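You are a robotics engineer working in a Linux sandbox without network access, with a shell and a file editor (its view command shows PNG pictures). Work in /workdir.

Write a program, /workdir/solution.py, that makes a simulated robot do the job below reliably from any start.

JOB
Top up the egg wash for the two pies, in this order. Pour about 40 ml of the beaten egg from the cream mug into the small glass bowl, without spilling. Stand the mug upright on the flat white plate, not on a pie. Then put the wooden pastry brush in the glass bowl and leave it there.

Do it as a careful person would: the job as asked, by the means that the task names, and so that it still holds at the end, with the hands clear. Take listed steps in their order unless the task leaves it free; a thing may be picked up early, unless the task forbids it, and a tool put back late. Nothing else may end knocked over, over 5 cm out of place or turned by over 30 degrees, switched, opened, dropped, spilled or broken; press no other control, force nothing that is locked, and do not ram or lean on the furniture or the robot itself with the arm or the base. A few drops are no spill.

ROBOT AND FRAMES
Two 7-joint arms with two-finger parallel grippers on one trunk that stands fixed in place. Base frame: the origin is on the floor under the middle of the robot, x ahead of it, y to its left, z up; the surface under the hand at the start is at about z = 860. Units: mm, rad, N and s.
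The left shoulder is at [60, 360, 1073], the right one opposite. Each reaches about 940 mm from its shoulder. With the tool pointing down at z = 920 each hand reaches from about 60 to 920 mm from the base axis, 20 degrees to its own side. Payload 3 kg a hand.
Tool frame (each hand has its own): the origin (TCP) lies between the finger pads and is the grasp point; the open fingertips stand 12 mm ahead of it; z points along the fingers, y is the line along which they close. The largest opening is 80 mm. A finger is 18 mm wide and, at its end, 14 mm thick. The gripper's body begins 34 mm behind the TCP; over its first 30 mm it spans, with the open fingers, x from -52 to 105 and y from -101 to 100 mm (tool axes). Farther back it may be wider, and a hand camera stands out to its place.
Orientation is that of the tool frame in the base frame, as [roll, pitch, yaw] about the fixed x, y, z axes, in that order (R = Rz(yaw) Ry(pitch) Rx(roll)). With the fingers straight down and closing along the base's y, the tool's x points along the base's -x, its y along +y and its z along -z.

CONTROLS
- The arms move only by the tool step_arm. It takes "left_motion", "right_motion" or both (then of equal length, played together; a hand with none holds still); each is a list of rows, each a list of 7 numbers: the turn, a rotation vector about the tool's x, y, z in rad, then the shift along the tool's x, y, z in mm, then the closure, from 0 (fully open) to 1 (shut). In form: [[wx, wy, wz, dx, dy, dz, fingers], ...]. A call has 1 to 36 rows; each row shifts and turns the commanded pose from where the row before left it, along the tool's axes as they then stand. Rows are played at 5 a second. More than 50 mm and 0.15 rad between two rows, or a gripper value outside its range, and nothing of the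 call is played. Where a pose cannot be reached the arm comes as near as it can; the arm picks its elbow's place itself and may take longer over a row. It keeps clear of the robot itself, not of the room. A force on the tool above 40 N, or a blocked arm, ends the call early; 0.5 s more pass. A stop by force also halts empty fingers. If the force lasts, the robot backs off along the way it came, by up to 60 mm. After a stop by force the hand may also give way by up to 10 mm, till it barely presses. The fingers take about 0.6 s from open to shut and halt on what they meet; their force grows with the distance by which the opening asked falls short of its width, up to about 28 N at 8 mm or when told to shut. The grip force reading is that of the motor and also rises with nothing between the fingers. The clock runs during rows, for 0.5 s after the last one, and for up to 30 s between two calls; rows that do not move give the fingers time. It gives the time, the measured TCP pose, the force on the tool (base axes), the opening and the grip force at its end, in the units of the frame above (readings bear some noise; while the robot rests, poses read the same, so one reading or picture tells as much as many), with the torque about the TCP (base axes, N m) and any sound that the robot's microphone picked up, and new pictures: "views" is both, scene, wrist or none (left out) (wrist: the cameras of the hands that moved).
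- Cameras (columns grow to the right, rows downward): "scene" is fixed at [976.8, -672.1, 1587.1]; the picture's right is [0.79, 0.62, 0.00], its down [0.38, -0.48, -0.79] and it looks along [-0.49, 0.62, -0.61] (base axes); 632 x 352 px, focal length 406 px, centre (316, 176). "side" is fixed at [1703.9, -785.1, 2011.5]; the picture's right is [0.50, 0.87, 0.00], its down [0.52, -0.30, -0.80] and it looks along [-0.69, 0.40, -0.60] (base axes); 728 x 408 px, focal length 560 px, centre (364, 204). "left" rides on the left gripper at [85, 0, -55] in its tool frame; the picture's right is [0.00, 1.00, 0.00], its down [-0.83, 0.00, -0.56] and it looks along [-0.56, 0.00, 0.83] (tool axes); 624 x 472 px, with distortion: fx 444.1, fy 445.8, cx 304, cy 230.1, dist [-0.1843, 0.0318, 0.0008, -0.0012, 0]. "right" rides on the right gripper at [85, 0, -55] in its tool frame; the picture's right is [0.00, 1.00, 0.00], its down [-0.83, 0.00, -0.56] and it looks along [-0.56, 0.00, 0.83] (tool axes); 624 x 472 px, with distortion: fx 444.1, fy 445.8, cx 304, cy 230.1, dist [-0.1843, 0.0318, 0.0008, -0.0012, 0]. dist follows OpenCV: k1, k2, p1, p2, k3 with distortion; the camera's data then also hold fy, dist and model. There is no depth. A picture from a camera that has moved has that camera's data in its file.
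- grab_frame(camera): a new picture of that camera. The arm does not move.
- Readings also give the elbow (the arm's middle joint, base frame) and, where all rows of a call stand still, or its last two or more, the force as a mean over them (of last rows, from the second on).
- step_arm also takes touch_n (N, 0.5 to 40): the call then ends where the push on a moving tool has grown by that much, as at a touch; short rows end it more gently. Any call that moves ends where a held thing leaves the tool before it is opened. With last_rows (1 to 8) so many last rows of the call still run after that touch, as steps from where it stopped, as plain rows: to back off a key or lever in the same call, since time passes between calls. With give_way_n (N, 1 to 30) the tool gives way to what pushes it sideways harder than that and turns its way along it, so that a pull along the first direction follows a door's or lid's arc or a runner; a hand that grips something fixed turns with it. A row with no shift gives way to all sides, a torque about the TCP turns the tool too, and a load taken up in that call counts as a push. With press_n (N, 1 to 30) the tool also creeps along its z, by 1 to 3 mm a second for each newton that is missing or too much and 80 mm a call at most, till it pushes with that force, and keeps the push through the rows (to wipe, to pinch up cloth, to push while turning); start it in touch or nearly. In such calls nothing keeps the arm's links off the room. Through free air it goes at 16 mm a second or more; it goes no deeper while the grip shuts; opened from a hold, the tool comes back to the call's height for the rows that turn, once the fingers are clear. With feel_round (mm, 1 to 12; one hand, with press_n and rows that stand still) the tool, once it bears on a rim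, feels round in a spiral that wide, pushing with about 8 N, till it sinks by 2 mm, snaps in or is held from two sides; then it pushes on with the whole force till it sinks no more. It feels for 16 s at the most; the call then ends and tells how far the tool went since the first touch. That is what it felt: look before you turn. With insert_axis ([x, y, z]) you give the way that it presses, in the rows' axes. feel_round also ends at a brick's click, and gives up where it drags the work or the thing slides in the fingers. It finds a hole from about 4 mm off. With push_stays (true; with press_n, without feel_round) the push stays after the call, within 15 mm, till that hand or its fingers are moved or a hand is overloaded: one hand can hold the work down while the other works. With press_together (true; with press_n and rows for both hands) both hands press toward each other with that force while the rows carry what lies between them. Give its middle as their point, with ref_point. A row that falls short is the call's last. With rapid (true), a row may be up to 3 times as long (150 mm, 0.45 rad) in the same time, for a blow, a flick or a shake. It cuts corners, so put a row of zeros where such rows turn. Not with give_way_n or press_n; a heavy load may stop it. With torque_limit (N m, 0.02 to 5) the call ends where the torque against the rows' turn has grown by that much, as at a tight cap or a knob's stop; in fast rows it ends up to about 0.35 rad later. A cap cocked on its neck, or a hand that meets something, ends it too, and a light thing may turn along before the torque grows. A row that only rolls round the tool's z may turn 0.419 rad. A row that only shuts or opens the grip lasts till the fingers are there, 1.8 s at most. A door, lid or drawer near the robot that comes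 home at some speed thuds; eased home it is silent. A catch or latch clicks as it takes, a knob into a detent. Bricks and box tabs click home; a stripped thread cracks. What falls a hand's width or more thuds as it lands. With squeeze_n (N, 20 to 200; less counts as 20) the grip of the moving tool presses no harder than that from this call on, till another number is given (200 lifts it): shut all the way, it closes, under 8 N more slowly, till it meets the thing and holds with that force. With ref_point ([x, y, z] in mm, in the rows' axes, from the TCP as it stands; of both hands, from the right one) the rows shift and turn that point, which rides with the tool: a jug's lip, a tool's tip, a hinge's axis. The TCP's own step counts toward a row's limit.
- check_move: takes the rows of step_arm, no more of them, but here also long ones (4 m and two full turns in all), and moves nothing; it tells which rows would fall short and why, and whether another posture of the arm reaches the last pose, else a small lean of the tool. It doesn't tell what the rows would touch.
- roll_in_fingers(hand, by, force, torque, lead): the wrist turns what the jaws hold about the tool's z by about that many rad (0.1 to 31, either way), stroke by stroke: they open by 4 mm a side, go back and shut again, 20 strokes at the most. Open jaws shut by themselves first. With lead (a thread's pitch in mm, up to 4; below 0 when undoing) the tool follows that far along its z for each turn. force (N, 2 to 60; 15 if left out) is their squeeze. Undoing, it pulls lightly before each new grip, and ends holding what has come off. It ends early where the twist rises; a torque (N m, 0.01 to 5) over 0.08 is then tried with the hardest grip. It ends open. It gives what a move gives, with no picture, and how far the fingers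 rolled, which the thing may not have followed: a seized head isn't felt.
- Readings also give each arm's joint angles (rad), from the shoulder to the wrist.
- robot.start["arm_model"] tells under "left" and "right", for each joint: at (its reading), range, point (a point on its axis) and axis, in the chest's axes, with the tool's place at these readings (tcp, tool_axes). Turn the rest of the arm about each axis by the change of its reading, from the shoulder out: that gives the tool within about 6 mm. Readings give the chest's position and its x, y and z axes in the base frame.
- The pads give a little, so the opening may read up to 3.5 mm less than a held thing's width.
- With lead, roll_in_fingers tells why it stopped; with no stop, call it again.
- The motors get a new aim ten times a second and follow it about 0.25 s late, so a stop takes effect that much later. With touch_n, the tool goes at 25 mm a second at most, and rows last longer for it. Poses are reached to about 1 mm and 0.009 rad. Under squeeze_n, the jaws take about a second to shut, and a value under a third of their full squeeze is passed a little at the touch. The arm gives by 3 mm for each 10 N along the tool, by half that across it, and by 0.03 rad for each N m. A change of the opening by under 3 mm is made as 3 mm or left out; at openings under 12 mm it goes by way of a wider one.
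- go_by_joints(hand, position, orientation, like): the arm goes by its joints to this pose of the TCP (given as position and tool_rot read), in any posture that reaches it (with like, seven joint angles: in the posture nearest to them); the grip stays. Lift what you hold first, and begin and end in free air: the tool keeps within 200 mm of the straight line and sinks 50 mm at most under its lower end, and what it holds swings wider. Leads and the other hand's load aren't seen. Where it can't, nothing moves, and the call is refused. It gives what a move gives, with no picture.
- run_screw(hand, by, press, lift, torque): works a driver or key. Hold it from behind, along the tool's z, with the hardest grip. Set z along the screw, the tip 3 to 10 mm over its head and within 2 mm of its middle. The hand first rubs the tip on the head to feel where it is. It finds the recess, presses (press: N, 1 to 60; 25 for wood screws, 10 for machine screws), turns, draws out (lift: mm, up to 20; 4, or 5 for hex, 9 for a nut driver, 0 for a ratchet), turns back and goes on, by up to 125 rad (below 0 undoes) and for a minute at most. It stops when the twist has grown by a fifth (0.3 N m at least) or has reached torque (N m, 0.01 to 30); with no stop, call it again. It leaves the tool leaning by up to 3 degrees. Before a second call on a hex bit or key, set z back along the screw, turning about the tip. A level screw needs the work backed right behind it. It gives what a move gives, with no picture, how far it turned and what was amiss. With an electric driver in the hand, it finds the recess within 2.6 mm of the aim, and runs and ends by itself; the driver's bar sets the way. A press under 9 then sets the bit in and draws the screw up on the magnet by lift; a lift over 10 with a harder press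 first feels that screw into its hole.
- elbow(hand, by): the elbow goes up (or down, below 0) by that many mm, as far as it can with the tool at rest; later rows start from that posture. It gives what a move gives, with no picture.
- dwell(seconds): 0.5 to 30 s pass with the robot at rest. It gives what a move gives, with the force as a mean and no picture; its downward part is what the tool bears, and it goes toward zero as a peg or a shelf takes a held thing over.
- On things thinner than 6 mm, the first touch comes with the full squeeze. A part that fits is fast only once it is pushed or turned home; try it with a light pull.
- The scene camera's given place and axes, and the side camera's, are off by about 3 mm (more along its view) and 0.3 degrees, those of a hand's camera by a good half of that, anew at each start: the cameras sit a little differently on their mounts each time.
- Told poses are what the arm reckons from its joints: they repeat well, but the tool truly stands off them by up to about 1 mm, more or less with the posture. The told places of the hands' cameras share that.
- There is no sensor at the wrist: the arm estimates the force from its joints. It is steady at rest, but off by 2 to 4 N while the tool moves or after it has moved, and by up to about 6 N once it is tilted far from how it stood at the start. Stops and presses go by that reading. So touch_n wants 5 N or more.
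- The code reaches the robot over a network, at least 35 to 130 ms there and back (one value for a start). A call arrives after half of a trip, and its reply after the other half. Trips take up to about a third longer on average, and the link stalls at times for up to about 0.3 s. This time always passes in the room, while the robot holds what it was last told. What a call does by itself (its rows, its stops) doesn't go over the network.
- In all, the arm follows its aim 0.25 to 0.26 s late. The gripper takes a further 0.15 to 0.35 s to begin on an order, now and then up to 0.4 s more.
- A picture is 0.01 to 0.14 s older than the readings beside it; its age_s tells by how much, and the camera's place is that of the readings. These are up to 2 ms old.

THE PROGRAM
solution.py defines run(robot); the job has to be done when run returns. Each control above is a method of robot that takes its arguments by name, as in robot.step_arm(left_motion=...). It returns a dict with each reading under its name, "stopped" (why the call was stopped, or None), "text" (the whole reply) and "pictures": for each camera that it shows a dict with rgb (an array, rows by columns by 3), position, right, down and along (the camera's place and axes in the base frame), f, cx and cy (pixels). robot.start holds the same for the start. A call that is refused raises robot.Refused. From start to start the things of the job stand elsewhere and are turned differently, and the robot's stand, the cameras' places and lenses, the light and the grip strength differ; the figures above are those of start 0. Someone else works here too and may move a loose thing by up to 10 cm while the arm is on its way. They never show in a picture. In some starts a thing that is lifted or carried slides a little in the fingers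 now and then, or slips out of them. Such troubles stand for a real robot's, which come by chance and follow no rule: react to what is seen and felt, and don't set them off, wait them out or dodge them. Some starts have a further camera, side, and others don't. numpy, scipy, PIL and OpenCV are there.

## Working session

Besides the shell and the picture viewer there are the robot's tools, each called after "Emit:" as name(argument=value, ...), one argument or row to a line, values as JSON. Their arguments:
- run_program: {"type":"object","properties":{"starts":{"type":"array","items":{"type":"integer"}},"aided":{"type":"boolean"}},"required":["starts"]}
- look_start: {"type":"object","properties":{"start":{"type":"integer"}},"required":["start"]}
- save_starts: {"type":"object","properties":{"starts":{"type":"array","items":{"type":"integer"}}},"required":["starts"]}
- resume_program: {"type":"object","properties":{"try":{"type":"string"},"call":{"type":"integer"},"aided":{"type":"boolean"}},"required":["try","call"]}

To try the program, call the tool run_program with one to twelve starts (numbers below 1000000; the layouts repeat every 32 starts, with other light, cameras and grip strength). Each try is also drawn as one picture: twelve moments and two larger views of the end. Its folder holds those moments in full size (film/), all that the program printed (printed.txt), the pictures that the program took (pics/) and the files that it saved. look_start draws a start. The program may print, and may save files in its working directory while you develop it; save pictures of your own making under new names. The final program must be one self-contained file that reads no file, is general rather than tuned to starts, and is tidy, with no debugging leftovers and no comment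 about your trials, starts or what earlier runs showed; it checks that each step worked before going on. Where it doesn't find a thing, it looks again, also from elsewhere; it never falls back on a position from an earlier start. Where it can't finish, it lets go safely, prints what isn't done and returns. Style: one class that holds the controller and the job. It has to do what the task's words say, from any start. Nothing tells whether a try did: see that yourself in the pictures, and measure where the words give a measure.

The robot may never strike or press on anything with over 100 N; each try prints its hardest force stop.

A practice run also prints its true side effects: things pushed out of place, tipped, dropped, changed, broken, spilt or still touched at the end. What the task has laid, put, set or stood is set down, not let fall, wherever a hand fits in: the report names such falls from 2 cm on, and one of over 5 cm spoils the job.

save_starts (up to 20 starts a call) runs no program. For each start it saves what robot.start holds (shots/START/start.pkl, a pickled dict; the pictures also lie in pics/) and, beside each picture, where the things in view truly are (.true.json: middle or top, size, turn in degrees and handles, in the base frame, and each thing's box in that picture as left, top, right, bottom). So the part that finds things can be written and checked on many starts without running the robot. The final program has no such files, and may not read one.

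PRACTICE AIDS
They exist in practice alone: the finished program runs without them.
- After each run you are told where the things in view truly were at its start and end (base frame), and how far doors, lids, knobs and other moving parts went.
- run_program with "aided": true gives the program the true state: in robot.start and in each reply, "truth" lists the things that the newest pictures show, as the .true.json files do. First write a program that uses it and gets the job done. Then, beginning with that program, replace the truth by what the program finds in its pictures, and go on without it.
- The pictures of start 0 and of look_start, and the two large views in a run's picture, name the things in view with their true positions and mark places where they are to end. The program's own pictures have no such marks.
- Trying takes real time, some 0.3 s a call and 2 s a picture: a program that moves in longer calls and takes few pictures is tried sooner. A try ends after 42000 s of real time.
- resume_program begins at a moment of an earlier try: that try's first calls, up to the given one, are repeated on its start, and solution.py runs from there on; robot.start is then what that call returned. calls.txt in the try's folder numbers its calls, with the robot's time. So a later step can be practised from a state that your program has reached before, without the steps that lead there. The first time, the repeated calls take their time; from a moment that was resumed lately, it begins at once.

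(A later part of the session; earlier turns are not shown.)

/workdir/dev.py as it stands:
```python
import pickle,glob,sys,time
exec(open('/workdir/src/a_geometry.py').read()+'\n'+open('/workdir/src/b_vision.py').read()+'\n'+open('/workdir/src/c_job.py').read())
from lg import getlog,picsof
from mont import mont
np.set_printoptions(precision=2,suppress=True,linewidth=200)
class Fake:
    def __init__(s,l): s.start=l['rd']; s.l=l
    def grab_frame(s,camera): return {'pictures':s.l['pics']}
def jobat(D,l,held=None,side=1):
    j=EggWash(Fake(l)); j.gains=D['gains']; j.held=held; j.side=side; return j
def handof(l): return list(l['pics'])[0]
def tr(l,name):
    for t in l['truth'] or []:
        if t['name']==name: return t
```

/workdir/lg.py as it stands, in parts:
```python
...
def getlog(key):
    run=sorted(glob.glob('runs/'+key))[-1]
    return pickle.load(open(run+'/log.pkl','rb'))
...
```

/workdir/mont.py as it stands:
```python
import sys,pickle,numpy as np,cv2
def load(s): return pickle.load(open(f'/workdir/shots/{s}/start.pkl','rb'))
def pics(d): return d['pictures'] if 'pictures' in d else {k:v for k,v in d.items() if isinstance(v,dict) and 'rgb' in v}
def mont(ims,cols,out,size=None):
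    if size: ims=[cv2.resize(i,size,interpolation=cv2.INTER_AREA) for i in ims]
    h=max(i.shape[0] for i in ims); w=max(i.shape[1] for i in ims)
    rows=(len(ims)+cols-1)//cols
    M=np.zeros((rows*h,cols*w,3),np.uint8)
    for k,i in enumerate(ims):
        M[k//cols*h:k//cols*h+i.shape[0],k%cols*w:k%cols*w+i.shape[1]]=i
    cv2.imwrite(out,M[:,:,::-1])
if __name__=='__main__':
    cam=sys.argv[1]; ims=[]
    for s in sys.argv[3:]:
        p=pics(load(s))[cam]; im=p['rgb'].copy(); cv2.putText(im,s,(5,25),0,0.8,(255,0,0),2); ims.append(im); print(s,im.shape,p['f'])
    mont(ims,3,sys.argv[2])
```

```bash
cd /workdir; python ev.py 015; for r in runs/015_*; do echo $r; grep -E "inside|brush gap|short|leaning| rim " $r/notes.txt | tr '\n' ';'; echo; done; python - <<'E'
from dev import *
D=getlog('015_start28')
for l in D['log'][14:50]:
    r=l['rd']
    if l['name']=='step_arm': print(l['n'],l['tag'][-30:],r['time'],r['right_position'],r['right_ft_force'],r['right_finger_gap'],r['right_grasp_force'],r['stopped'],{k:v for k,v in r.items() if 'sound' in k or 'hear' in k})
    elif l['name']=='grab_frame': print(l['n'],l['tag'],tr(l,'mug') and (tr(l,'mug')['centre'],tr(l,'mug')['yaw'],tr(l,'mug')['tilt']))
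E
```

```text
== runs/015_start16
  slide 32 pour/trickle/look mug [-2.38  0.45  6.11] 56 6.2
   28 pool [471.3 116.7 881.5] 0.0 -1.0 92.1130262801213 
   75 pool [471.2 116.3 889. ] 42.61984999999828 -1.0 92.1130262801213  tilt 75.3 real 75.2 amount 39.6
   96 top level [470.2 112.8 889.2] 43.702889999998035 
== runs/015_start23
   28 pool [419.8 116.  880. ] 0.0 1.5199999999999818 79.08120056654917 
   73 pool [419.9 116.1 887.4] 38.82363599999858 1.5199999999999818 79.08120056654917  tilt 76.4 real 76.4 amount 37.1
   94 top level [421.6 116.5 888. ] 42.774089999998516 
== runs/015_start24
   28 pool [420.1 114.7 880.6] 0.0 0.6999999999999318 93.05923662763138 
   73 pool [420.3 114.9 888.2] 40.9626899999982 0.6999999999999318 93.05923662763138  tilt 74.1 real 74.2 amount 38.6
   94 top level [422.5 117.2 888. ] 40.05603599999831 
== runs/015_start25
   27 pool [422.   66.5 880.3] 0.0 0.6599999999999682 81.27036510030645 
   74 pool [422.1  66.3 888.4] 43.58958599999833 0.6599999999999682 81.27036510030645  tilt 76.8 real 77.0 amount 38.3
   95 top level [421.1  65.8 889. ] 47.57790599999764 
== runs/015_start26
   28 pool [419.4  67.2 880.7] 0.0 0.5799999999999272 80.40989435506222 
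   71 pool [419.5  67.2 887.7] 37.33489799999884 0.5799999999999272 80.40989435506222  tilt 75.8 real 75.8 amount 37.7
   92 top level [421.3  66.6 887.6] 36.82724999999859 
== runs/015_start27
   28 pool [422.2  66.4 880.7] 0.0 0.3000000000000682 98.901572288111 
   71 pool [422.1  66.5 888.3] 41.6434099999983 0.3000000000000682 98.901572288111  tilt 72.3 real 72.0 amount 37.2
   92 top level [421.3  66.4 888.1] 40.21101199999815 
== runs/015_start28
  slide 118 stand_mug/measure_sag mug [ 0.05 -0.5   6.13] 10 5.4
   55 pool [470.8 169.3 880.8] 0.0 -0.17999999999994998 106.42044576256897 
   112 pool [471.2 169.6 888.2] 40.360817999998204 -0.17999999999994998 106.42044576256897  tilt 78.1 real 77.7 amount 38.0
   133 top level [471.5 168.3 888.3] 40.752167999998576 
== runs/015_start29
   28 pool [419.3 167.8 880.3] 0.0 0.2599999999999909 107.1338406363181 
   69 pool [419.3 167.7 887.3] 36.42404999999845 0.2599999999999909 107.1338406363181  tilt 70.8 real 70.9 amount 37.7
   90 top level [422.  164.4 887.1] 35.30637599999808 
runs/015_start16
22 inside 0.225 6.5;29 rim [ 1.6  0.2 -7.3] 0.0;76 rim [ 1.1 -0.  -2.1] 7.297147981516253;81 rim [ 1.3  0.7 -3.3] 7.297147981516253;104 brush gap 11.8 [366.6  21.5 874.3] [1.1, 2.7, -1.1];112 short -0.19615242270663202 [1.8, -0.5, -1.3];119 leaning [np.float64(1.53588974175501), np.float64(1.53588974175501)];
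runs/015_start23
22 inside 0.25 5.7;29 rim [-1.8 -1.5  2.2] 0.0;74 rim [-1.9 -1.1  1.4] 0.0;79 rim [-1.6 -1.4  1.6] 0.0;102 brush gap 11.7 [320.7  21.7 874.1] [-0.6, 1.2, 3.6];111 short -0.29615242270665476 [-1.7, 0.8, 3.8];118 leaning [np.float64(1.5707963267948966), np.float64(1.6057029118347832)];
runs/015_start24
22 inside 0.192 6.3;29 rim [-0.8 -1.3 -0.4] 0.0;74 rim [-0.4 -1.1 -0.7] 0.0;79 rim [-0.3 -1.3 -0.8] 0.0;102 brush gap 12.0 [321.1  21.5 874.3] [0.0, 0.6, -0.5];110 short 0.803847577293368 [-1.6, 2.2, 0.0];117 leaning [np.float64(1.5707963267948966), np.float64(1.6057029118347832)];
runs/015_start25
22 inside 0.197 6.3;28 rim [ 1.3 -1.3 -2.8] 0.0;75 rim [ 1.2 -1.4 -0.5] 0.0;80 rim [ 1.5 -1.5 -1.8] 0.0;103 brush gap 11.9 [319.9 -27.5 873. ] [-2.0, -2.3, 0.4];111 short 0.20384757729334524 [-0.9, -1.7, 0.3];118 leaning [np.float64(1.5707963267948966), np.float64(1.6057029118347832)];
runs/015_start26
22 inside 0.231 5.9;29 rim [-1.3 -1.6 -0.9] 0.0;72 rim [-1.5 -1.6  0. ] 0.0;77 rim [-1.4 -2.2 -0.7] 0.0;100 brush gap 11.8 [320.3 -28.1 873.5] [-0.2, -1.7, 1.8];108 short -0.29615242270665476 [0.9, 0.4, 0.9];115 leaning [np.float64(1.5707963267948966), np.float64(1.5707963267948966)];
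runs/015_start27
22 inside 0.201 6.4;29 rim [ 3.5 -0.1 -1.5] 0.0;72 rim [ 3.  -0.2 -1.2] 0.0;77 rim [ 3.1 -0.4 -2.9] 0.0;100 brush gap 11.9 [320.3 -27.7 873.8] [-0.3, 0.8, 1.5];108 short -0.09615242270660929 [-1.0, 0.3, 0.9];115 leaning [np.float64(1.5707963267948966), np.float64(1.6057029118347832)];
runs/015_start28
22 inside 0.233 6.3;49 inside 0.217 6.1;56 rim [-1.7  3.6 -5.3] 0.0;113 rim [-1.2  3.6 -0.7] 5.268774134087654;118 rim [-1.6  3.3 -1.5] 5.268774134087654;141 brush gap 11.8 [371.8  73.3 874.7] [0.0, -0.8, -1.6];149 short -0.3961524227066775 [0.3, 0.9, -2.2];156 leaning [np.float64(1.5707963267948966), np.float64(1.6057029118347832)];
runs/015_start29
22 inside 0.227 6.2;29 rim [-0.9 -0.8 -4.6] 0.0;70 rim [-1.1 -0.9 -3.8] 0.0;75 rim [-1.1 -1.1 -4.6] 0.0;98 brush gap 12.0 [319.3  69.8 874.2] [-0.2, 0.4, 1.2];106 short 0.6038475772933225 [-0.1, -0.5, 1.2];113 leaning [np.float64(1.53588974175501), np.float64(1.5707963267948966)];
15 pour/take_mug/home_in/look ([362.0, -301.0, 907.0], 82.0, 0)
17 pour/take_mug/carry 21.6 [362.1, -359.4, 1022.9] [2.2, -2.4, 1.3] 30.1 0.0 None {}
18 pour/take_mug/look ([362.0, -301.0, 907.0], 82.0, 0)
19 pour/take_mug/carry 23.0 [361.3, -359.2, 975.7] [0.7, -1.7, 1.0] 30.1 0.0 None {}
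20 pour/take_mug/lower/move 25.0 [361.5, -359.4, 942.5] [0.2, -1.0, -0.4] 30.1 0.2 None {}
21 pour/take_mug/set_fingers 26.7 [361.2, -359.3, 942.8] [0.9, -0.3, 1.7] 6.3 41.9 None {}
22 pour/take_mug ([358.0, -305.0, 908.0], 87.0, 0)
23 pour/take_mug/carry 28.8 [361.9, -359.2, 1013.9] [0.1, -1.5, 1.1] 0.0 31.4 stopped in row 8 (right hand): the held thing left the tool; the commanded pose is now the measured one {}
24 let_go/set_fingers 30.4 [361.8, -359.3, 1013.6] [0.2, -1.1, 0.9] 30.0 0.0 None {}
25 _bowl/park/get_clear/rise/move 31.6 [361.6, -359.3, 1050.0] [2.3, -2.3, -1.5] 30.0 0.0 None {}
26 pour/inspect_bowl/park/move 33.6 [380.8, -419.7, 1220.2] [4.4, 0.0, 0.1] 79.6 0.0 None {}
28 pour/inspect_bowl/search/move 36.4 [379.8, -419.8, 1220.7] [1.9, 1.5, 0.4] 79.6 0.1 None {}
29 pour/inspect_bowl/search/look ([359.0, -366.0, 907.0], 86.0, 0)
30 pour/inspect_bowl/home_in/move 38.9 [380.2, -420.2, 1220.5] [0.9, -1.8, 0.3] 79.6 0.0 None {}
31 pour/inspect_bowl/home_in/look ([359.0, -366.0, 907.0], 86.0, 0)
32 pour/park/move 42.4 [380.5, -420.2, 1220.1] [1.0, -0.8, -0.1] 79.6 0.1 None {}
36 pour/search/move 46.3 [639.4, -130.0, 1298.2] [1.5, -2.7, -0.1] 79.6 0.1 None {}
37 pour/search/look ([359.0, -366.0, 907.0], 86.0, 0)
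39 pour/take_mug/search/move 49.5 [383.9, -320.5, 1189.2] [0.7, 1.1, 0.6] 79.6 0.1 None {}
40 pour/take_mug/search/look ([359.0, -366.0, 907.0], 86.0, 0)
41 pour/take_mug/home_in/move 51.4 [394.4, -375.0, 1052.1] [2.6, -1.8, -0.3] 79.6 0.2 None {}
42 pour/take_mug/home_in/look ([359.0, -366.0, 907.0], 86.0, 0)
44 pour/take_mug/carry 53.5 [363.6, -423.0, 1023.2] [2.6, -1.9, 0.7] 30.1 0.0 None {}
45 pour/take_mug/look ([359.0, -366.0, 907.0], 86.0, 0)
46 pour/take_mug/carry 54.9 [362.3, -423.5, 974.9] [2.1, -0.1, 0.1] 30.1 0.0 None {}
47 pour/take_mug/lower/move 56.9 [362.9, -423.3, 942.7] [1.3, -2.5, -0.7] 30.1 0.1 None {}
48 pour/take_mug/set_fingers 58.7 [363.0, -423.2, 943.2] [0.4, -1.2, -0.2] 6.1 41.9 None {}
49 pour/take_mug ([356.0, -370.0, 908.0], 90.0, 0)
50 pour/take_mug/carry 61.1 [361.6, -423.1, 1023.1] [2.7, -0.4, -4.0] 6.1 41.7 None {}
```

```bash
cd /workdir; cat src/a_geometry.py; cat src/c_job.py
```

```text
"""Top up the egg wash: pour 40 ml from the mug into the glass bowl, stand the mug on the plate
and leave the pastry brush in the bowl. Units: mm, rad, ml, N; positions in the base frame."""

import cv2
import numpy as np
from scipy.ndimage import gaussian_filter1d
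from scipy.optimize import least_squares
from scipy.spatial.transform import Rotation

X, Y, Z = np.eye(3)
DEG = np.pi / 180
COUNTER = 860.0
POUR_ML = 40.0
RUN_ON_ML = 3.0  # still reaches the bowl while the mug tips back
RIPPLE = 1.2  # the surface looks this much higher while egg is falling into it

# Shapes of the things. Profiles give the inner radius by the height over the counter.
MUG_HEIGHT, MUG_OUTER, MUG_WALL = 95.0, 41.1, 39.2
MUG_PROFILE = ([6.4, 16.0, 30.0, 95.0], [34.3, 34.75, 35.5, 37.2])
BOWL_HEIGHT, BOWL_RADIUS = 55.0, 57.0
BOWL_PROFILE = ([10.0, 21.0, 31.0, 37.0, 55.0], [34.5, 42.6, 48.5, 51.0, 55.0])
PLATE_HEIGHT, PLATE_RADIUS, PLATE_FLOOR = 20.0, 100.0, 6.5
BRUSH_LENGTH, BRUSH_AXIS = 188.0, 8.0

# The robot.
SHOULDER = {"left": np.array([60.0, 360.0, 1073.0]), "right": np.array([60.0, -360.0, 1073.0])}
TOOL_DOWN = np.diag([-1.0, 1.0, -1.0])
CAMERA_AT = np.array([85.0, 0.0, -55.0])
CAMERA_PITCH = 34.2 * DEG
PARK = {"left": np.array([350.0, 480.0, 1200.0]), "right": np.array([380.0, -420.0, 1220.0])}
FINGER_OUTLINES = ([(-1, 13), (16, 13), (-1, -12), (18, -12)], [(-1, -8), (18, -8), (0, -34), (48, -34)])

# Where to look for each thing: (target, distance, lean, heading) of the camera, and offsets round a lost thing.
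NEAR_RIGHT = [((380, -230), 500, 0.05, 0.0), ((330, -330), 420, 0.1, 0.5), ((400, -60), 420, 0.1, 0.5),
              ((520, -250), 480, 0.25, -0.2)]
FAR_RIGHT = [((800, -80), 560, 0.45, 0.3), ((780, -280), 480, 0.5, 0.1), ((800, 80), 480, 0.6, 0.5)]
NEAR_LEFT = [((400, 110), 480, 0.05, 0.0), ((380, -20), 400, 0.15, -0.6), ((500, 130), 400, 0.15, -0.3),
             ((340, 200), 400, 0.05, -0.3)]
SEARCH_VIEWS = {"mug": NEAR_RIGHT + FAR_RIGHT, "plate": FAR_RIGHT + NEAR_RIGHT, "bowl": NEAR_LEFT, "brush": NEAR_LEFT}
NEARBY = np.array([(0, 0), (-90, 0), (-40, -80), (-40, 80), (60, 0)], float)

# Grips. The mug is wider than the jaws, so they pinch its wall, leaning so that the camera looks straight down.
MUG_LEAN, MUG_GRIP_DEPTH, MUG_AJAR = 35 * DEG, 12.0, 0.62
CARRY_Z = COUNTER + BOWL_HEIGHT + 25 + MUG_HEIGHT
LOOKING_TILT = 15 * DEG
BRUSH_GRIP, BRUSH_AJAR = np.array([-115.0, 0.0, 6.0]), 0.5
BRUSH_HEADING, BRUSH_DIP = -90 * DEG, 30 * DEG


def turn(vector):
    return Rotation.from_rotvec(vector).as_matrix()


def turn_between(a, b):
    """The rotation vector, in the axes of a, that takes orientation a to b."""
    return Rotation.from_matrix(a.T @ b).as_rotvec()


def upright(heading, tilt=0.0):
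    """Axes with x toward the heading and z up, then tipped forward by tilt."""
    return turn(Z * heading) @ turn(Y * tilt)


def ahead(heading):
    return np.stack([np.cos(heading), np.sin(heading), np.zeros_like(heading)], -1)


def bearing(vector):
    return float(np.arctan2(vector[1], vector[0]))


def wrap(angle, middle=0.0):
    return (angle - middle + np.pi) % (2 * np.pi) - np.pi + middle


def at_height(point, z):
    return np.array([point[0], point[1], z], float)


def apart(a, b):
    return float(np.hypot(a[0] - b[0], a[1] - b[1]))


def radius_at(profile, z):
    return np.interp(z - COUNTER, *profile)


def egg_in_bowl(level):
    """Volume in the bowl, counted from a level of 21 mm over the counter."""
    rise = level - COUNTER - 21.0
    return 4.42 * rise + 0.145 * rise * abs(rise)


def egg_in_mug(level, tilt=0.0):
    """Volume under a surface that meets the front wall at this level, with the mug tipped by tilt."""
    z = np.linspace(COUNTER + MUG_PROFILE[0][0], level, 200)
    r = radius_at(MUG_PROFILE, z)
    dry = np.clip((r[-1] - (level - z) / max(np.tan(tilt), 1e-6)) / r, -1, 1)
    return float(np.mean(r * r * (np.arccos(dry) - dry * np.sqrt(1 - dry * dry))) * (z[-1] - z[0]) / 1000)


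def brim_tilt(volume):
    """The tilt at which this volume reaches the mug's lip."""
    tilts = np.arange(88, 9, -1) * DEG
    return float(np.interp(volume, [egg_in_mug(COUNTER + MUG_HEIGHT, t) for t in tilts], tilts))




def between(start, end, step, swing):
    """Evenly spaced poses along the straight way from one pose to another."""
    (p, a), (q, b) = start, end
    rotation = turn_between(a, b)
    count = int(max(1, np.ceil(np.linalg.norm(q - p) / step), np.ceil(np.linalg.norm(rotation) / swing)))
    return [(p + (q - p) * k / count, a @ turn(rotation * k / count)) for k in range(1, count + 1)]


def camera_pose(target, distance, lean=0.0, heading=0.0):
    """The tool pose whose camera looks at the target, leaning from straight down toward the heading."""
    axes = upright(heading, CAMERA_PITCH - lean) @ TOOL_DOWN
    return np.asarray(target, float) + upright(heading, -lean) @ Z * distance - axes @ CAMERA_AT, axes


def standing(place, z, heading):
    """A stance of the mug is [x, y, z of the rim's middle, heading, tilt]; this one is upright."""
    return np.array([place[0], place[1], z, heading, 0.0])


def pouring(pool, heading, tilt, lift=0.0):
    """The stance with the lip over the bowl's middle, as low as the bowl's rim lets the mug come."""
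    over_rim = min(MUG_HEIGHT * np.cos(tilt), (BOWL_RADIUS - 4) / np.tan(tilt)) + 80 * max(0.0, tilt - 1.3)
    lip = at_height(pool - 5 * ahead(heading), COUNTER + BOWL_HEIGHT + 10 + over_rim + lift)
    return np.append(lip - upright(heading, tilt) @ X * MUG_WALL, [heading, tilt])


def tip_in(pool):
    """Where the brush's tip lies when its handle rests on the bowl's rim."""
    return at_height(pool + 31 * ahead(BRUSH_HEADING), COUNTER + 14)


def brush_pose(tip, heading, dip=0.0):
    """The tool pose that holds the brush by its handle, with the bristles here and dipping by that much."""
    axes = upright(heading, dip)
    return tip + axes @ BRUSH_GRIP, axes @ TOOL_DOWN
FINDERS = {"mug": find_mug, "bowl": find_pool, "plate": find_plate, "brush": find_brush}


class EggWash:
    """The controller and the job. The right hand works the mug, the left hand the brush."""

    def __init__(self, robot):
        self.robot = robot
        self.readings = robot.start
        self.closure = {"left": 0.0, "right": 0.0}
        self.gains = {}  # colour balance of each hand's camera
        self.seen = {}  # where each thing was last seen
        self.held = None  # "mug", "brush" or nothing
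        self.rest = None  # where the held thing was taken from
        self.side = 1  # the side of the mug that is pinched
        self.sag = 0.0  # how far the mug has slid down in the fingers
        self.regrips = 0
        self.fill = None  # the volume in the mug when it was taken
        self.first_level = None  # the egg's level in the bowl before pouring
        self.level_error = None  # what the right camera reads above that

    # Arms

    def pose(self, hand):
        return (np.array(self.readings[hand + "_position"], float),
                Rotation.from_euler("xyz", self.readings[hand + "_tool_rot"]).as_matrix())

    def gap(self, hand):
        return self.readings[hand + "_finger_gap"]

    def rows(self, hand, poses):
        steps = zip([self.pose(hand), *poses], poses)
        rows = [[*turn_between(a, b), *(a.T @ (q - p)), self.closure[hand]] for (p, a), (q, b) in steps]
        return {hand + "_motion": np.array(rows).tolist()}

    def reaches(self, hand, poses):
        try:
            return hand + " hand would fall short" not in self.robot.check_move(**self.rows(hand, poses))
        except self.robot.Refused:
            return False

    def follow(self, hand, poses, **options):
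        """Play closely spaced poses. Only a move that feels its way (touch_n) may end early."""
        for first in range(0, len(poses), 36):
            part = poses[first:first + 36]
            self.readings = self.robot.step_arm(**self.rows(hand, part), **options)
            if self.held and self.closure[hand] == 1.0 and self.gap(hand) < 2.5:
                lost, self.held = self.held, None
                raise RuntimeError(f"the {lost} slipped out of the fingers")
            if self.readings["stopped"]:
                if "touch_n" in options:
                    return
                raise RuntimeError(f"the {hand} arm was stopped: {self.readings['stopped']}")
            (p, a), (q, b) = self.pose(hand), part[-1]
            if np.linalg.norm(q - p) > 12 or np.linalg.norm(turn_between(a, b)) > 0.05:
                raise RuntimeError(f"the {hand} arm fell short of {q.round()}")

    def move(self, hand, pose, step=35.0, **options):
        self.follow(hand, between(self.pose(hand), pose, step, 0.1), **options)

    def lower(self, hand, pose):
        """Feel the way down to a pose. A touch counts once a second try gets no further."""
        for _ in range(4):
            before = self.pose(hand)[0][2]
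            self.move(hand, pose, 5.0, touch_n=6)
            after = self.pose(hand)[0][2]
            if after < pose[0][2] + 1.5 or before - after < 1.5:
                break
        return after - pose[0][2]

    def rise(self, hand, z):
        position, axes = self.pose(hand)
        if position[2] < z - 5:
            self.move(hand, (at_height(position, z), axes), 15.0)

    def set_fingers(self, hand, closure):
        self.closure[hand] = closure
        self.readings = self.robot.step_arm(**{hand + "_motion": [[0, 0, 0, 0, 0, 0, closure]] * 3})

    def wait(self, seconds):
        self.readings = self.robot.dwell(seconds=seconds)

    def get_clear(self, hand):
        """Lift the empty hand over everything. The right wrist turns back the way it came."""
        if hand == "right" and self.stance()[3] > 300 * DEG:
            self.carry(standing(SHOULDER[hand] + [480, 130, 0], 1130, 330 * DEG),
                       standing(SHOULDER[hand] + [400, 100, 0], 1150, 200 * DEG), step=35.0, swing=0.1)
        self.rise(hand, COUNTER + 190)
        self.closure[hand] = 0.0

    def park(self, hand):
        if np.linalg.norm(self.pose(hand)[0] - PARK[hand]) > 20:
            self.get_clear(hand)
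            self.move(hand, (PARK[hand], TOOL_DOWN))

    # Looking

    def picture(self, hand):
        picture = self.robot.grab_frame(camera=hand)["pictures"][hand]
        if hand not in self.gains:
            self.gains[hand] = colour_gains(picture["rgb"])
        return make_view(picture, self.gains[hand])

    def look(self, hand):
        """A view from the hand's camera, with its fingers and its load masked."""
        view = self.picture(hand)
        position, axes = self.pose(hand)
        shapes = [[[x, sign * (self.gap(hand) / 2 + y), z] for x in (-12, 12) for y, z in outline]
                  for outline in FINGER_OUTLINES for sign in (-1, 1)]
        if self.held == "brush":
            shapes.append([[x, y, z] for x in (-20, 82) for y in (-9, 9) for z in (0, 14)])
        for corners in shapes:
            hide(view, position + np.array(corners) @ axes.T)
        if self.held == "mug":
            stance = self.stance()
            rings = np.vstack([polar(Z * z, [MUG_OUTER + 1.5], 24)[:, 0] for z in (1, -MUG_HEIGHT)])
            hide(view, stance[:3] + rings @ upright(*stance[3:]).T)
        return view

    def search(self, hand, name):
        """Look over the counter with an empty hand, first where the thing was last seen."""
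        views = SEARCH_VIEWS[name]
        if name in self.seen:
            views = [(self.seen[name], 420, lean, 0.0) for lean in (0.05, 0.4)] + views
        self.get_clear(hand)
        for target, *aim in views:
            pose = camera_pose(at_height(target, COUNTER), *aim)
            if self.reaches(hand, [pose]):
                self.move(hand, pose)
                found = FINDERS[name](self.look(hand))
                if found is not None:
                    self.seen[name] = found
                    return found
        raise RuntimeError(f"the {name} is nowhere in sight")

    def home_in(self, hand, name, go_to, tolerance):
        """Go to a thing and look again, until it lies where it is expected. Returns the last view."""
        for _ in range(5):
            for offset in NEARBY if self.held else NEARBY[:1]:
                aim = np.append(self.seen[name][:2] + offset, self.seen[name][2:])
                go_to(aim)
                view = self.look(hand)
                found = FINDERS[name](view)
                if found is not None:
                    self.seen[name] = found
                    if apart(found, aim) < tolerance:
                        return view
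                    break
            else:
                if self.held:
                    raise RuntimeError(f"the {name} is gone from its place")
                self.search(hand, name)
        raise RuntimeError(f"the {name} doesn't stay in one place")

    def inspect_bowl(self):
        self.park("right")
        self.search("left", "bowl")
        return self.home_in("left", "bowl", lambda pool: self.move("left", camera_pose(pool, 260, 0, -0.5)), 10.0)

    # The mug in the right hand

    def tool_for(self, stance):
        axes = upright(*stance[3:])
        pinch = [0, self.side * (MUG_WALL - 0.7), self.sag - MUG_GRIP_DEPTH]
        return stance[:3] + axes @ pinch, axes @ upright(np.pi, MUG_LEAN) @ TOOL_DOWN

    def stance(self):
        """The stance of a mug that is held in the right hand as it is now."""
        position, tool = self.pose("right")
        pinch, grip = self.tool_for(np.zeros(5))
        axes = tool @ grip.T
        heading = wrap(bearing(axes[:, 1]) - np.pi / 2, 270 * DEG)
        return np.append(position - axes @ pinch, [heading, np.arctan2(-axes[2, 0], axes[2, 2])])

    def way(self, stances, step, swing):
        """Tool poses along the way through these stances."""
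        poses = []
        for start, end in zip([self.stance(), *stances], stances):
            change = end - start
            count = int(np.ceil(max(np.linalg.norm(change[:3]) / step, np.linalg.norm(change[3:]) / swing, 1)))
            poses += [self.tool_for(start + change * k / count) for k in range(1, count + 1)]
        return poses

    def can_carry(self, *stances):
        return self.reaches("right", self.way(stances, 150.0, 0.5))

    def carry(self, *stances, step=20.0, swing=0.08):
        self.follow("right", self.way(stances, step, swing))

    def choose_pinch(self, rim, handle):
        """Set the side to pinch and return the hand's heading, with the handle off the hand and the lip."""
        options = []
        for side in (1, -1):
            for offset in np.arange(55, 166, 11) * DEG:
                heading = wrap(handle + side * offset, 220 * DEG)
                if abs(heading - 220 * DEG) <= 70 * DEG:
                    options.append((abs(offset - 100 * DEG) + 0.4 * abs(heading - 225 * DEG), side, heading))
        for _, side, heading in sorted(options):
            self.side = side
            if self.can_carry(*[standing(rim, z, heading) for z in (CARRY_Z, rim[2], CARRY_Z)]):
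                return heading
        raise RuntimeError("the mug is out of reach")

    def take_mug(self):
        self.search("right", "mug")
        view = self.home_in("right", "mug", lambda rim: self.move("right", camera_pose(rim, 190, 0, 0.3)), 8.0)
        rim = self.seen["mug"]
        handle, self.fill = find_handle(view, rim), find_mug_fill(view, rim)
        if handle is None or self.fill is None:
            raise RuntimeError("the mug's handle or filling can't be made out")
        heading = self.choose_pinch(rim, handle)
        self.closure["right"] = MUG_AJAR
        self.carry(standing(rim, CARRY_Z, heading), step=30.0, swing=0.1)
        rim = find_mug(self.look("right"))
        if rim is None or apart(rim, self.seen["mug"]) > 10:
            raise RuntimeError("the mug is no longer under the hand")
        self.rest = standing(rim, rim[2], heading)
        self.carry(standing(rim, rim[2] + 32, heading))
        if self.lower("right", self.tool_for(self.rest)) > 4:
            raise RuntimeError("the fingers met something over the mug's wall")
        self.set_fingers("right", 1.0)
        inside = typical(self.picture("right"), "warm", rim, np.arange(10, 36, 5))
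        note("inside", round(inside, 3), self.gap("right"))
        if not (3 < self.gap("right") < 10 and inside > 0.08):
            raise RuntimeError("the fingers didn't close on the mug's wall")
        self.held = "mug"
        self.carry(standing(rim, CARRY_Z, heading), step=10.0)

    def measure_sag(self):
        """See how far the mug has slid down, so that further moves allow for it."""
        stance = self.stance()
        axes = upright(*stance[3:])
        rim = refit_rim(self.picture("right"), stance[:3], axes, self.pose("right")[0])
        slide = 0.0 if rim is None else (stance[:3] - rim) @ axes[:, 2]
        note("rim", None if rim is None else axes.T @ (rim - stance[:3]), self.sag)
        if 5 < slide < 20:
            self.sag += slide

    def set_mug_down(self, rest):
        """Lower the mug till it stands, let go and lift the hand off."""
        self.carry(standing(rest, rest[2] + 25, rest[3]))
        if self.lower("right", self.tool_for(standing(rest, rest[2] - 8, rest[3]))) > 28:
            raise RuntimeError("something is in the way under the mug")
        self.set_fingers("right", MUG_AJAR)
        self.held, self.sag, self.seen["mug"] = None, 0.0, rest[:3]
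        self.carry(standing(rest, rest[2] + 40, rest[3]), step=10.0)

    # Step 1: pour

    def poured(self, level):
        return egg_in_bowl(level) - egg_in_bowl(self.first_level)

    def pouring_heading(self, pool):
        for heading in np.array([360, 345, 375, 330, 390, 315, 300]) * DEG:
            if self.can_carry(*[pouring(pool, heading, tilt * DEG) for tilt in (15, 50, 85)]):
                return heading
        raise RuntimeError("the bowl is out of reach")

    def look_into_bowl(self, pool):
        self.carry(pouring(pool, self.pouring_heading(pool), LOOKING_TILT, 15))
        self.wait(1.0)

    def pour(self):
        self.inspect_bowl()
        if self.first_level is None:
            self.first_level = self.seen["bowl"][2]
        self.park("left")
        self.search("right", "plate")
        self.take_mug()
        tilt = brim_tilt(self.fill) - 5 * DEG
        for _ in range(5):
            self.home_in("right", "bowl", self.look_into_bowl, 6.0)
            if self.level_error is None:
                self.level_error = self.seen["bowl"][2] - self.first_level
            pool = self.seen["bowl"] - Z * self.level_error
            note("pool", pool, self.poured(pool[2]), self.level_error, self.fill)
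            self.measure_sag()
            if self.poured(pool[2]) > POUR_ML - 5:
                print(f"Poured {self.poured(pool[2]):.0f} ml.")
                return
            if self.sag > 9 and self.regrips < 2:
                self.regrips += 1
                raise RuntimeError("the mug has slid too far down in the fingers")
            tilt = self.trickle(pool, self.stance()[3], tilt) - 4 * DEG
        raise RuntimeError("too little egg has reached the bowl")

    def trickle(self, pool, heading, tilt):
        """Tip the mug on from this tilt in small steps, watching the egg rise. Returns the last tilt."""
        def arc(start, end):
            return [pouring(pool, heading, t) for t in np.linspace(start, end, 7)[1:]]

        self.carry(*arc(LOOKING_TILT, tilt))
        self.wait(1.0)
        surface = refit_pool(self.look("right"), pool, "place")
        note("base", surface, tilt / DEG)
        if surface is not None and apart(surface, pool) < 10:
            before = amount = self.poured(pool[2])
            while amount + min(RUN_ON_ML, amount - before) < POUR_ML and tilt < 88 * DEG:
                tilt += np.clip((POUR_ML - amount) / 20, 0.4, 1.0) * DEG
                self.carry(pouring(pool, heading, tilt))
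                surface = refit_pool(self.look("right"), surface, "level")
                if surface is None:
                    break
                amount = self.poured(surface[2] - RIPPLE)
                note("  t %.1f tilt %.1f real %.1f amount %.1f" % (self.readings["time"], tilt / DEG, self.stance()[4] / DEG, amount))
        self.carry(*arc(tilt, LOOKING_TILT), swing=0.14)
        return tilt

    # Step 2: the mug onto the plate

    def spot_on(self, plate):
        """The stance on the plate's flat middle, as near the centre as the arm reaches."""
        outward = wrap(bearing(plate - SHOULDER["right"]), 360 * DEG)
        for short in range(0, 41, 8):
            for swing in np.array([10, 0, 20, -10, -25]) * DEG:
                rest = standing(plate - short * ahead(outward), COUNTER + PLATE_FLOOR + MUG_HEIGHT,
                                outward + self.side * swing)
                if self.can_carry(standing(rest, CARRY_Z, rest[3]), rest):
                    return rest
        raise RuntimeError("the plate is out of reach")

    def hover_over_plate(self, plate):
        rest = self.spot_on(plate)
        self.carry(standing(rest, CARRY_Z, rest[3]))

    def straighten_mug(self):
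        stance = self.stance()
        stance[2] = max(stance[2], CARRY_Z + 10)
        self.carry(stance, standing(stance, CARRY_Z, stance[3]))

    def stand_mug(self):
        if not self.held:
            if apart(self.search("right", "plate"), self.search("right", "mug")) < 50:
                return
            self.take_mug()
        self.straighten_mug()
        self.home_in("right", "plate", self.hover_over_plate, 8.0)
        self.measure_sag()
        rest = self.spot_on(self.seen["plate"])
        self.set_mug_down(rest)
        self.carry(standing(rest[:3] - 20 * ahead(rest[3]), CARRY_Z + 20, rest[3]))
        view = self.look("right")
        rim, plate = find_mug(view, COUNTER + PLATE_FLOOR), find_plate(view)
        note("end", rim, plate, rest)
        if rim is None or plate is None or apart(rim, plate) > 50:
            raise RuntimeError("the mug isn't seen standing on the plate")

    # Step 3: the brush into the bowl

    def hover_over_brush(self, brush):
        self.closure["left"] = BRUSH_AJAR
        self.move("left", brush_pose(brush[:3] + 110 * Z - 20 * ahead(brush[3]), brush[3]))

    def take_brush(self):
        self.search("left", "brush")
        self.home_in("left", "brush", self.hover_over_brush, 6.0)
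        brush = self.seen["brush"]
        self.rest = brush_pose(brush[:3], brush[3])
        self.move("left", brush_pose(brush[:3] + 30 * Z, brush[3]))
        if self.lower("left", self.rest) > 6:
            raise RuntimeError("the hand met something over the brush")
        self.set_fingers("left", 1.0)
        note("brush gap", self.gap("left"), self.pose("left")[0], self.readings["left_ft_force"])
        if not 6 < self.gap("left") < 18:
            raise RuntimeError("the fingers didn't close on the brush's handle")
        self.held = "brush"
        self.look("left")
        self.rise("left", COUNTER + 90)
        self.look("left")

    def hover_over_bowl(self, pool):
        self.move("left", brush_pose(tip_in(pool) + 90 * Z + 60 * ahead(BRUSH_HEADING), BRUSH_HEADING, BRUSH_DIP), 25.0)

    def brush_is_in_bowl(self):
        """Views from above and from the side have to show the handle at the same bearing."""
        bearings = []
        for lean in (0.0, 0.5):
            self.move("left", camera_pose(self.seen["bowl"], 300, lean, -0.2))
            bearings.append(find_leaning_brush(self.look("left"), self.seen["bowl"]))
        note("leaning", bearings)
        return None not in bearings and abs(wrap(bearings[0] - bearings[1])) < 15 * DEG

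    def place_brush(self):
        self.park("right")
        if "brush" in self.seen and self.brush_is_in_bowl():
            return
        self.inspect_bowl()
        note("top level", self.seen["bowl"], self.poured(self.seen["bowl"][2]))
        self.take_brush()
        self.home_in("left", "bowl", self.hover_over_bowl, 10.0)
        note("bowl", self.seen["bowl"])
        tip = tip_in(self.seen["bowl"])
        self.move("left", brush_pose(tip + 65 * Z - 20 * ahead(BRUSH_HEADING), BRUSH_HEADING, BRUSH_DIP), 20.0)
        self.look("left")
        short = self.lower("left", brush_pose(tip, BRUSH_HEADING, BRUSH_DIP))
        note("short", short, self.readings["left_ft_force"])
        if short > 15:
            raise RuntimeError("the brush met something over the bowl")
        self.look("left")
        self.set_fingers("left", BRUSH_AJAR)
        self.held = None
        self.get_clear("left")
        if not self.brush_is_in_bowl():
            raise RuntimeError("the brush isn't seen lying in the bowl")

    # The job

    def let_go(self):
        """Put what is held back where it came from, and free the hands."""
        if self.held == "mug":
            self.straighten_mug()
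            self.carry(standing(self.rest, CARRY_Z, self.rest[3]))
            self.set_mug_down(self.rest)
        elif self.held == "brush":
            self.rise("left", COUNTER + 160)
            self.move("left", (self.rest[0] + 90 * Z, self.rest[1]), 25.0)
            self.lower("left", self.rest)
        self.held, self.sag = None, 0.0
        for hand, ajar in (("right", MUG_AJAR), ("left", BRUSH_AJAR)):
            if self.closure[hand] == 1.0:
                self.set_fingers(hand, ajar)
            self.rise(hand, COUNTER + 140)

    def attempt(self, name, action, tries):
        for _ in range(tries):
            try:
                action()
                return True
            except (RuntimeError, self.robot.Refused) as trouble:
                print(f"Trouble with {name}: {trouble}.")
                if action != self.let_go:
                    self.attempt("letting go", self.let_go, 3)
        return False

    def withdraw(self):
        self.park("right")
        self.park("left")

    def run(self):
        steps = [("pouring 40 ml of egg into the bowl", self.pour),
                 ("standing the mug on the plate", self.stand_mug),
                 ("putting the brush in the bowl", self.place_brush)]
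        while steps and self.attempt(*steps[0], 6):
            steps.pop(0)
        if not self.held:
            self.attempt("withdrawing the hands", self.withdraw, 2)
        print("Not done: " + "; ".join(name for name, _ in steps) + "." if steps else "All done.")


def run(robot):
    EggWash(robot).run()
```

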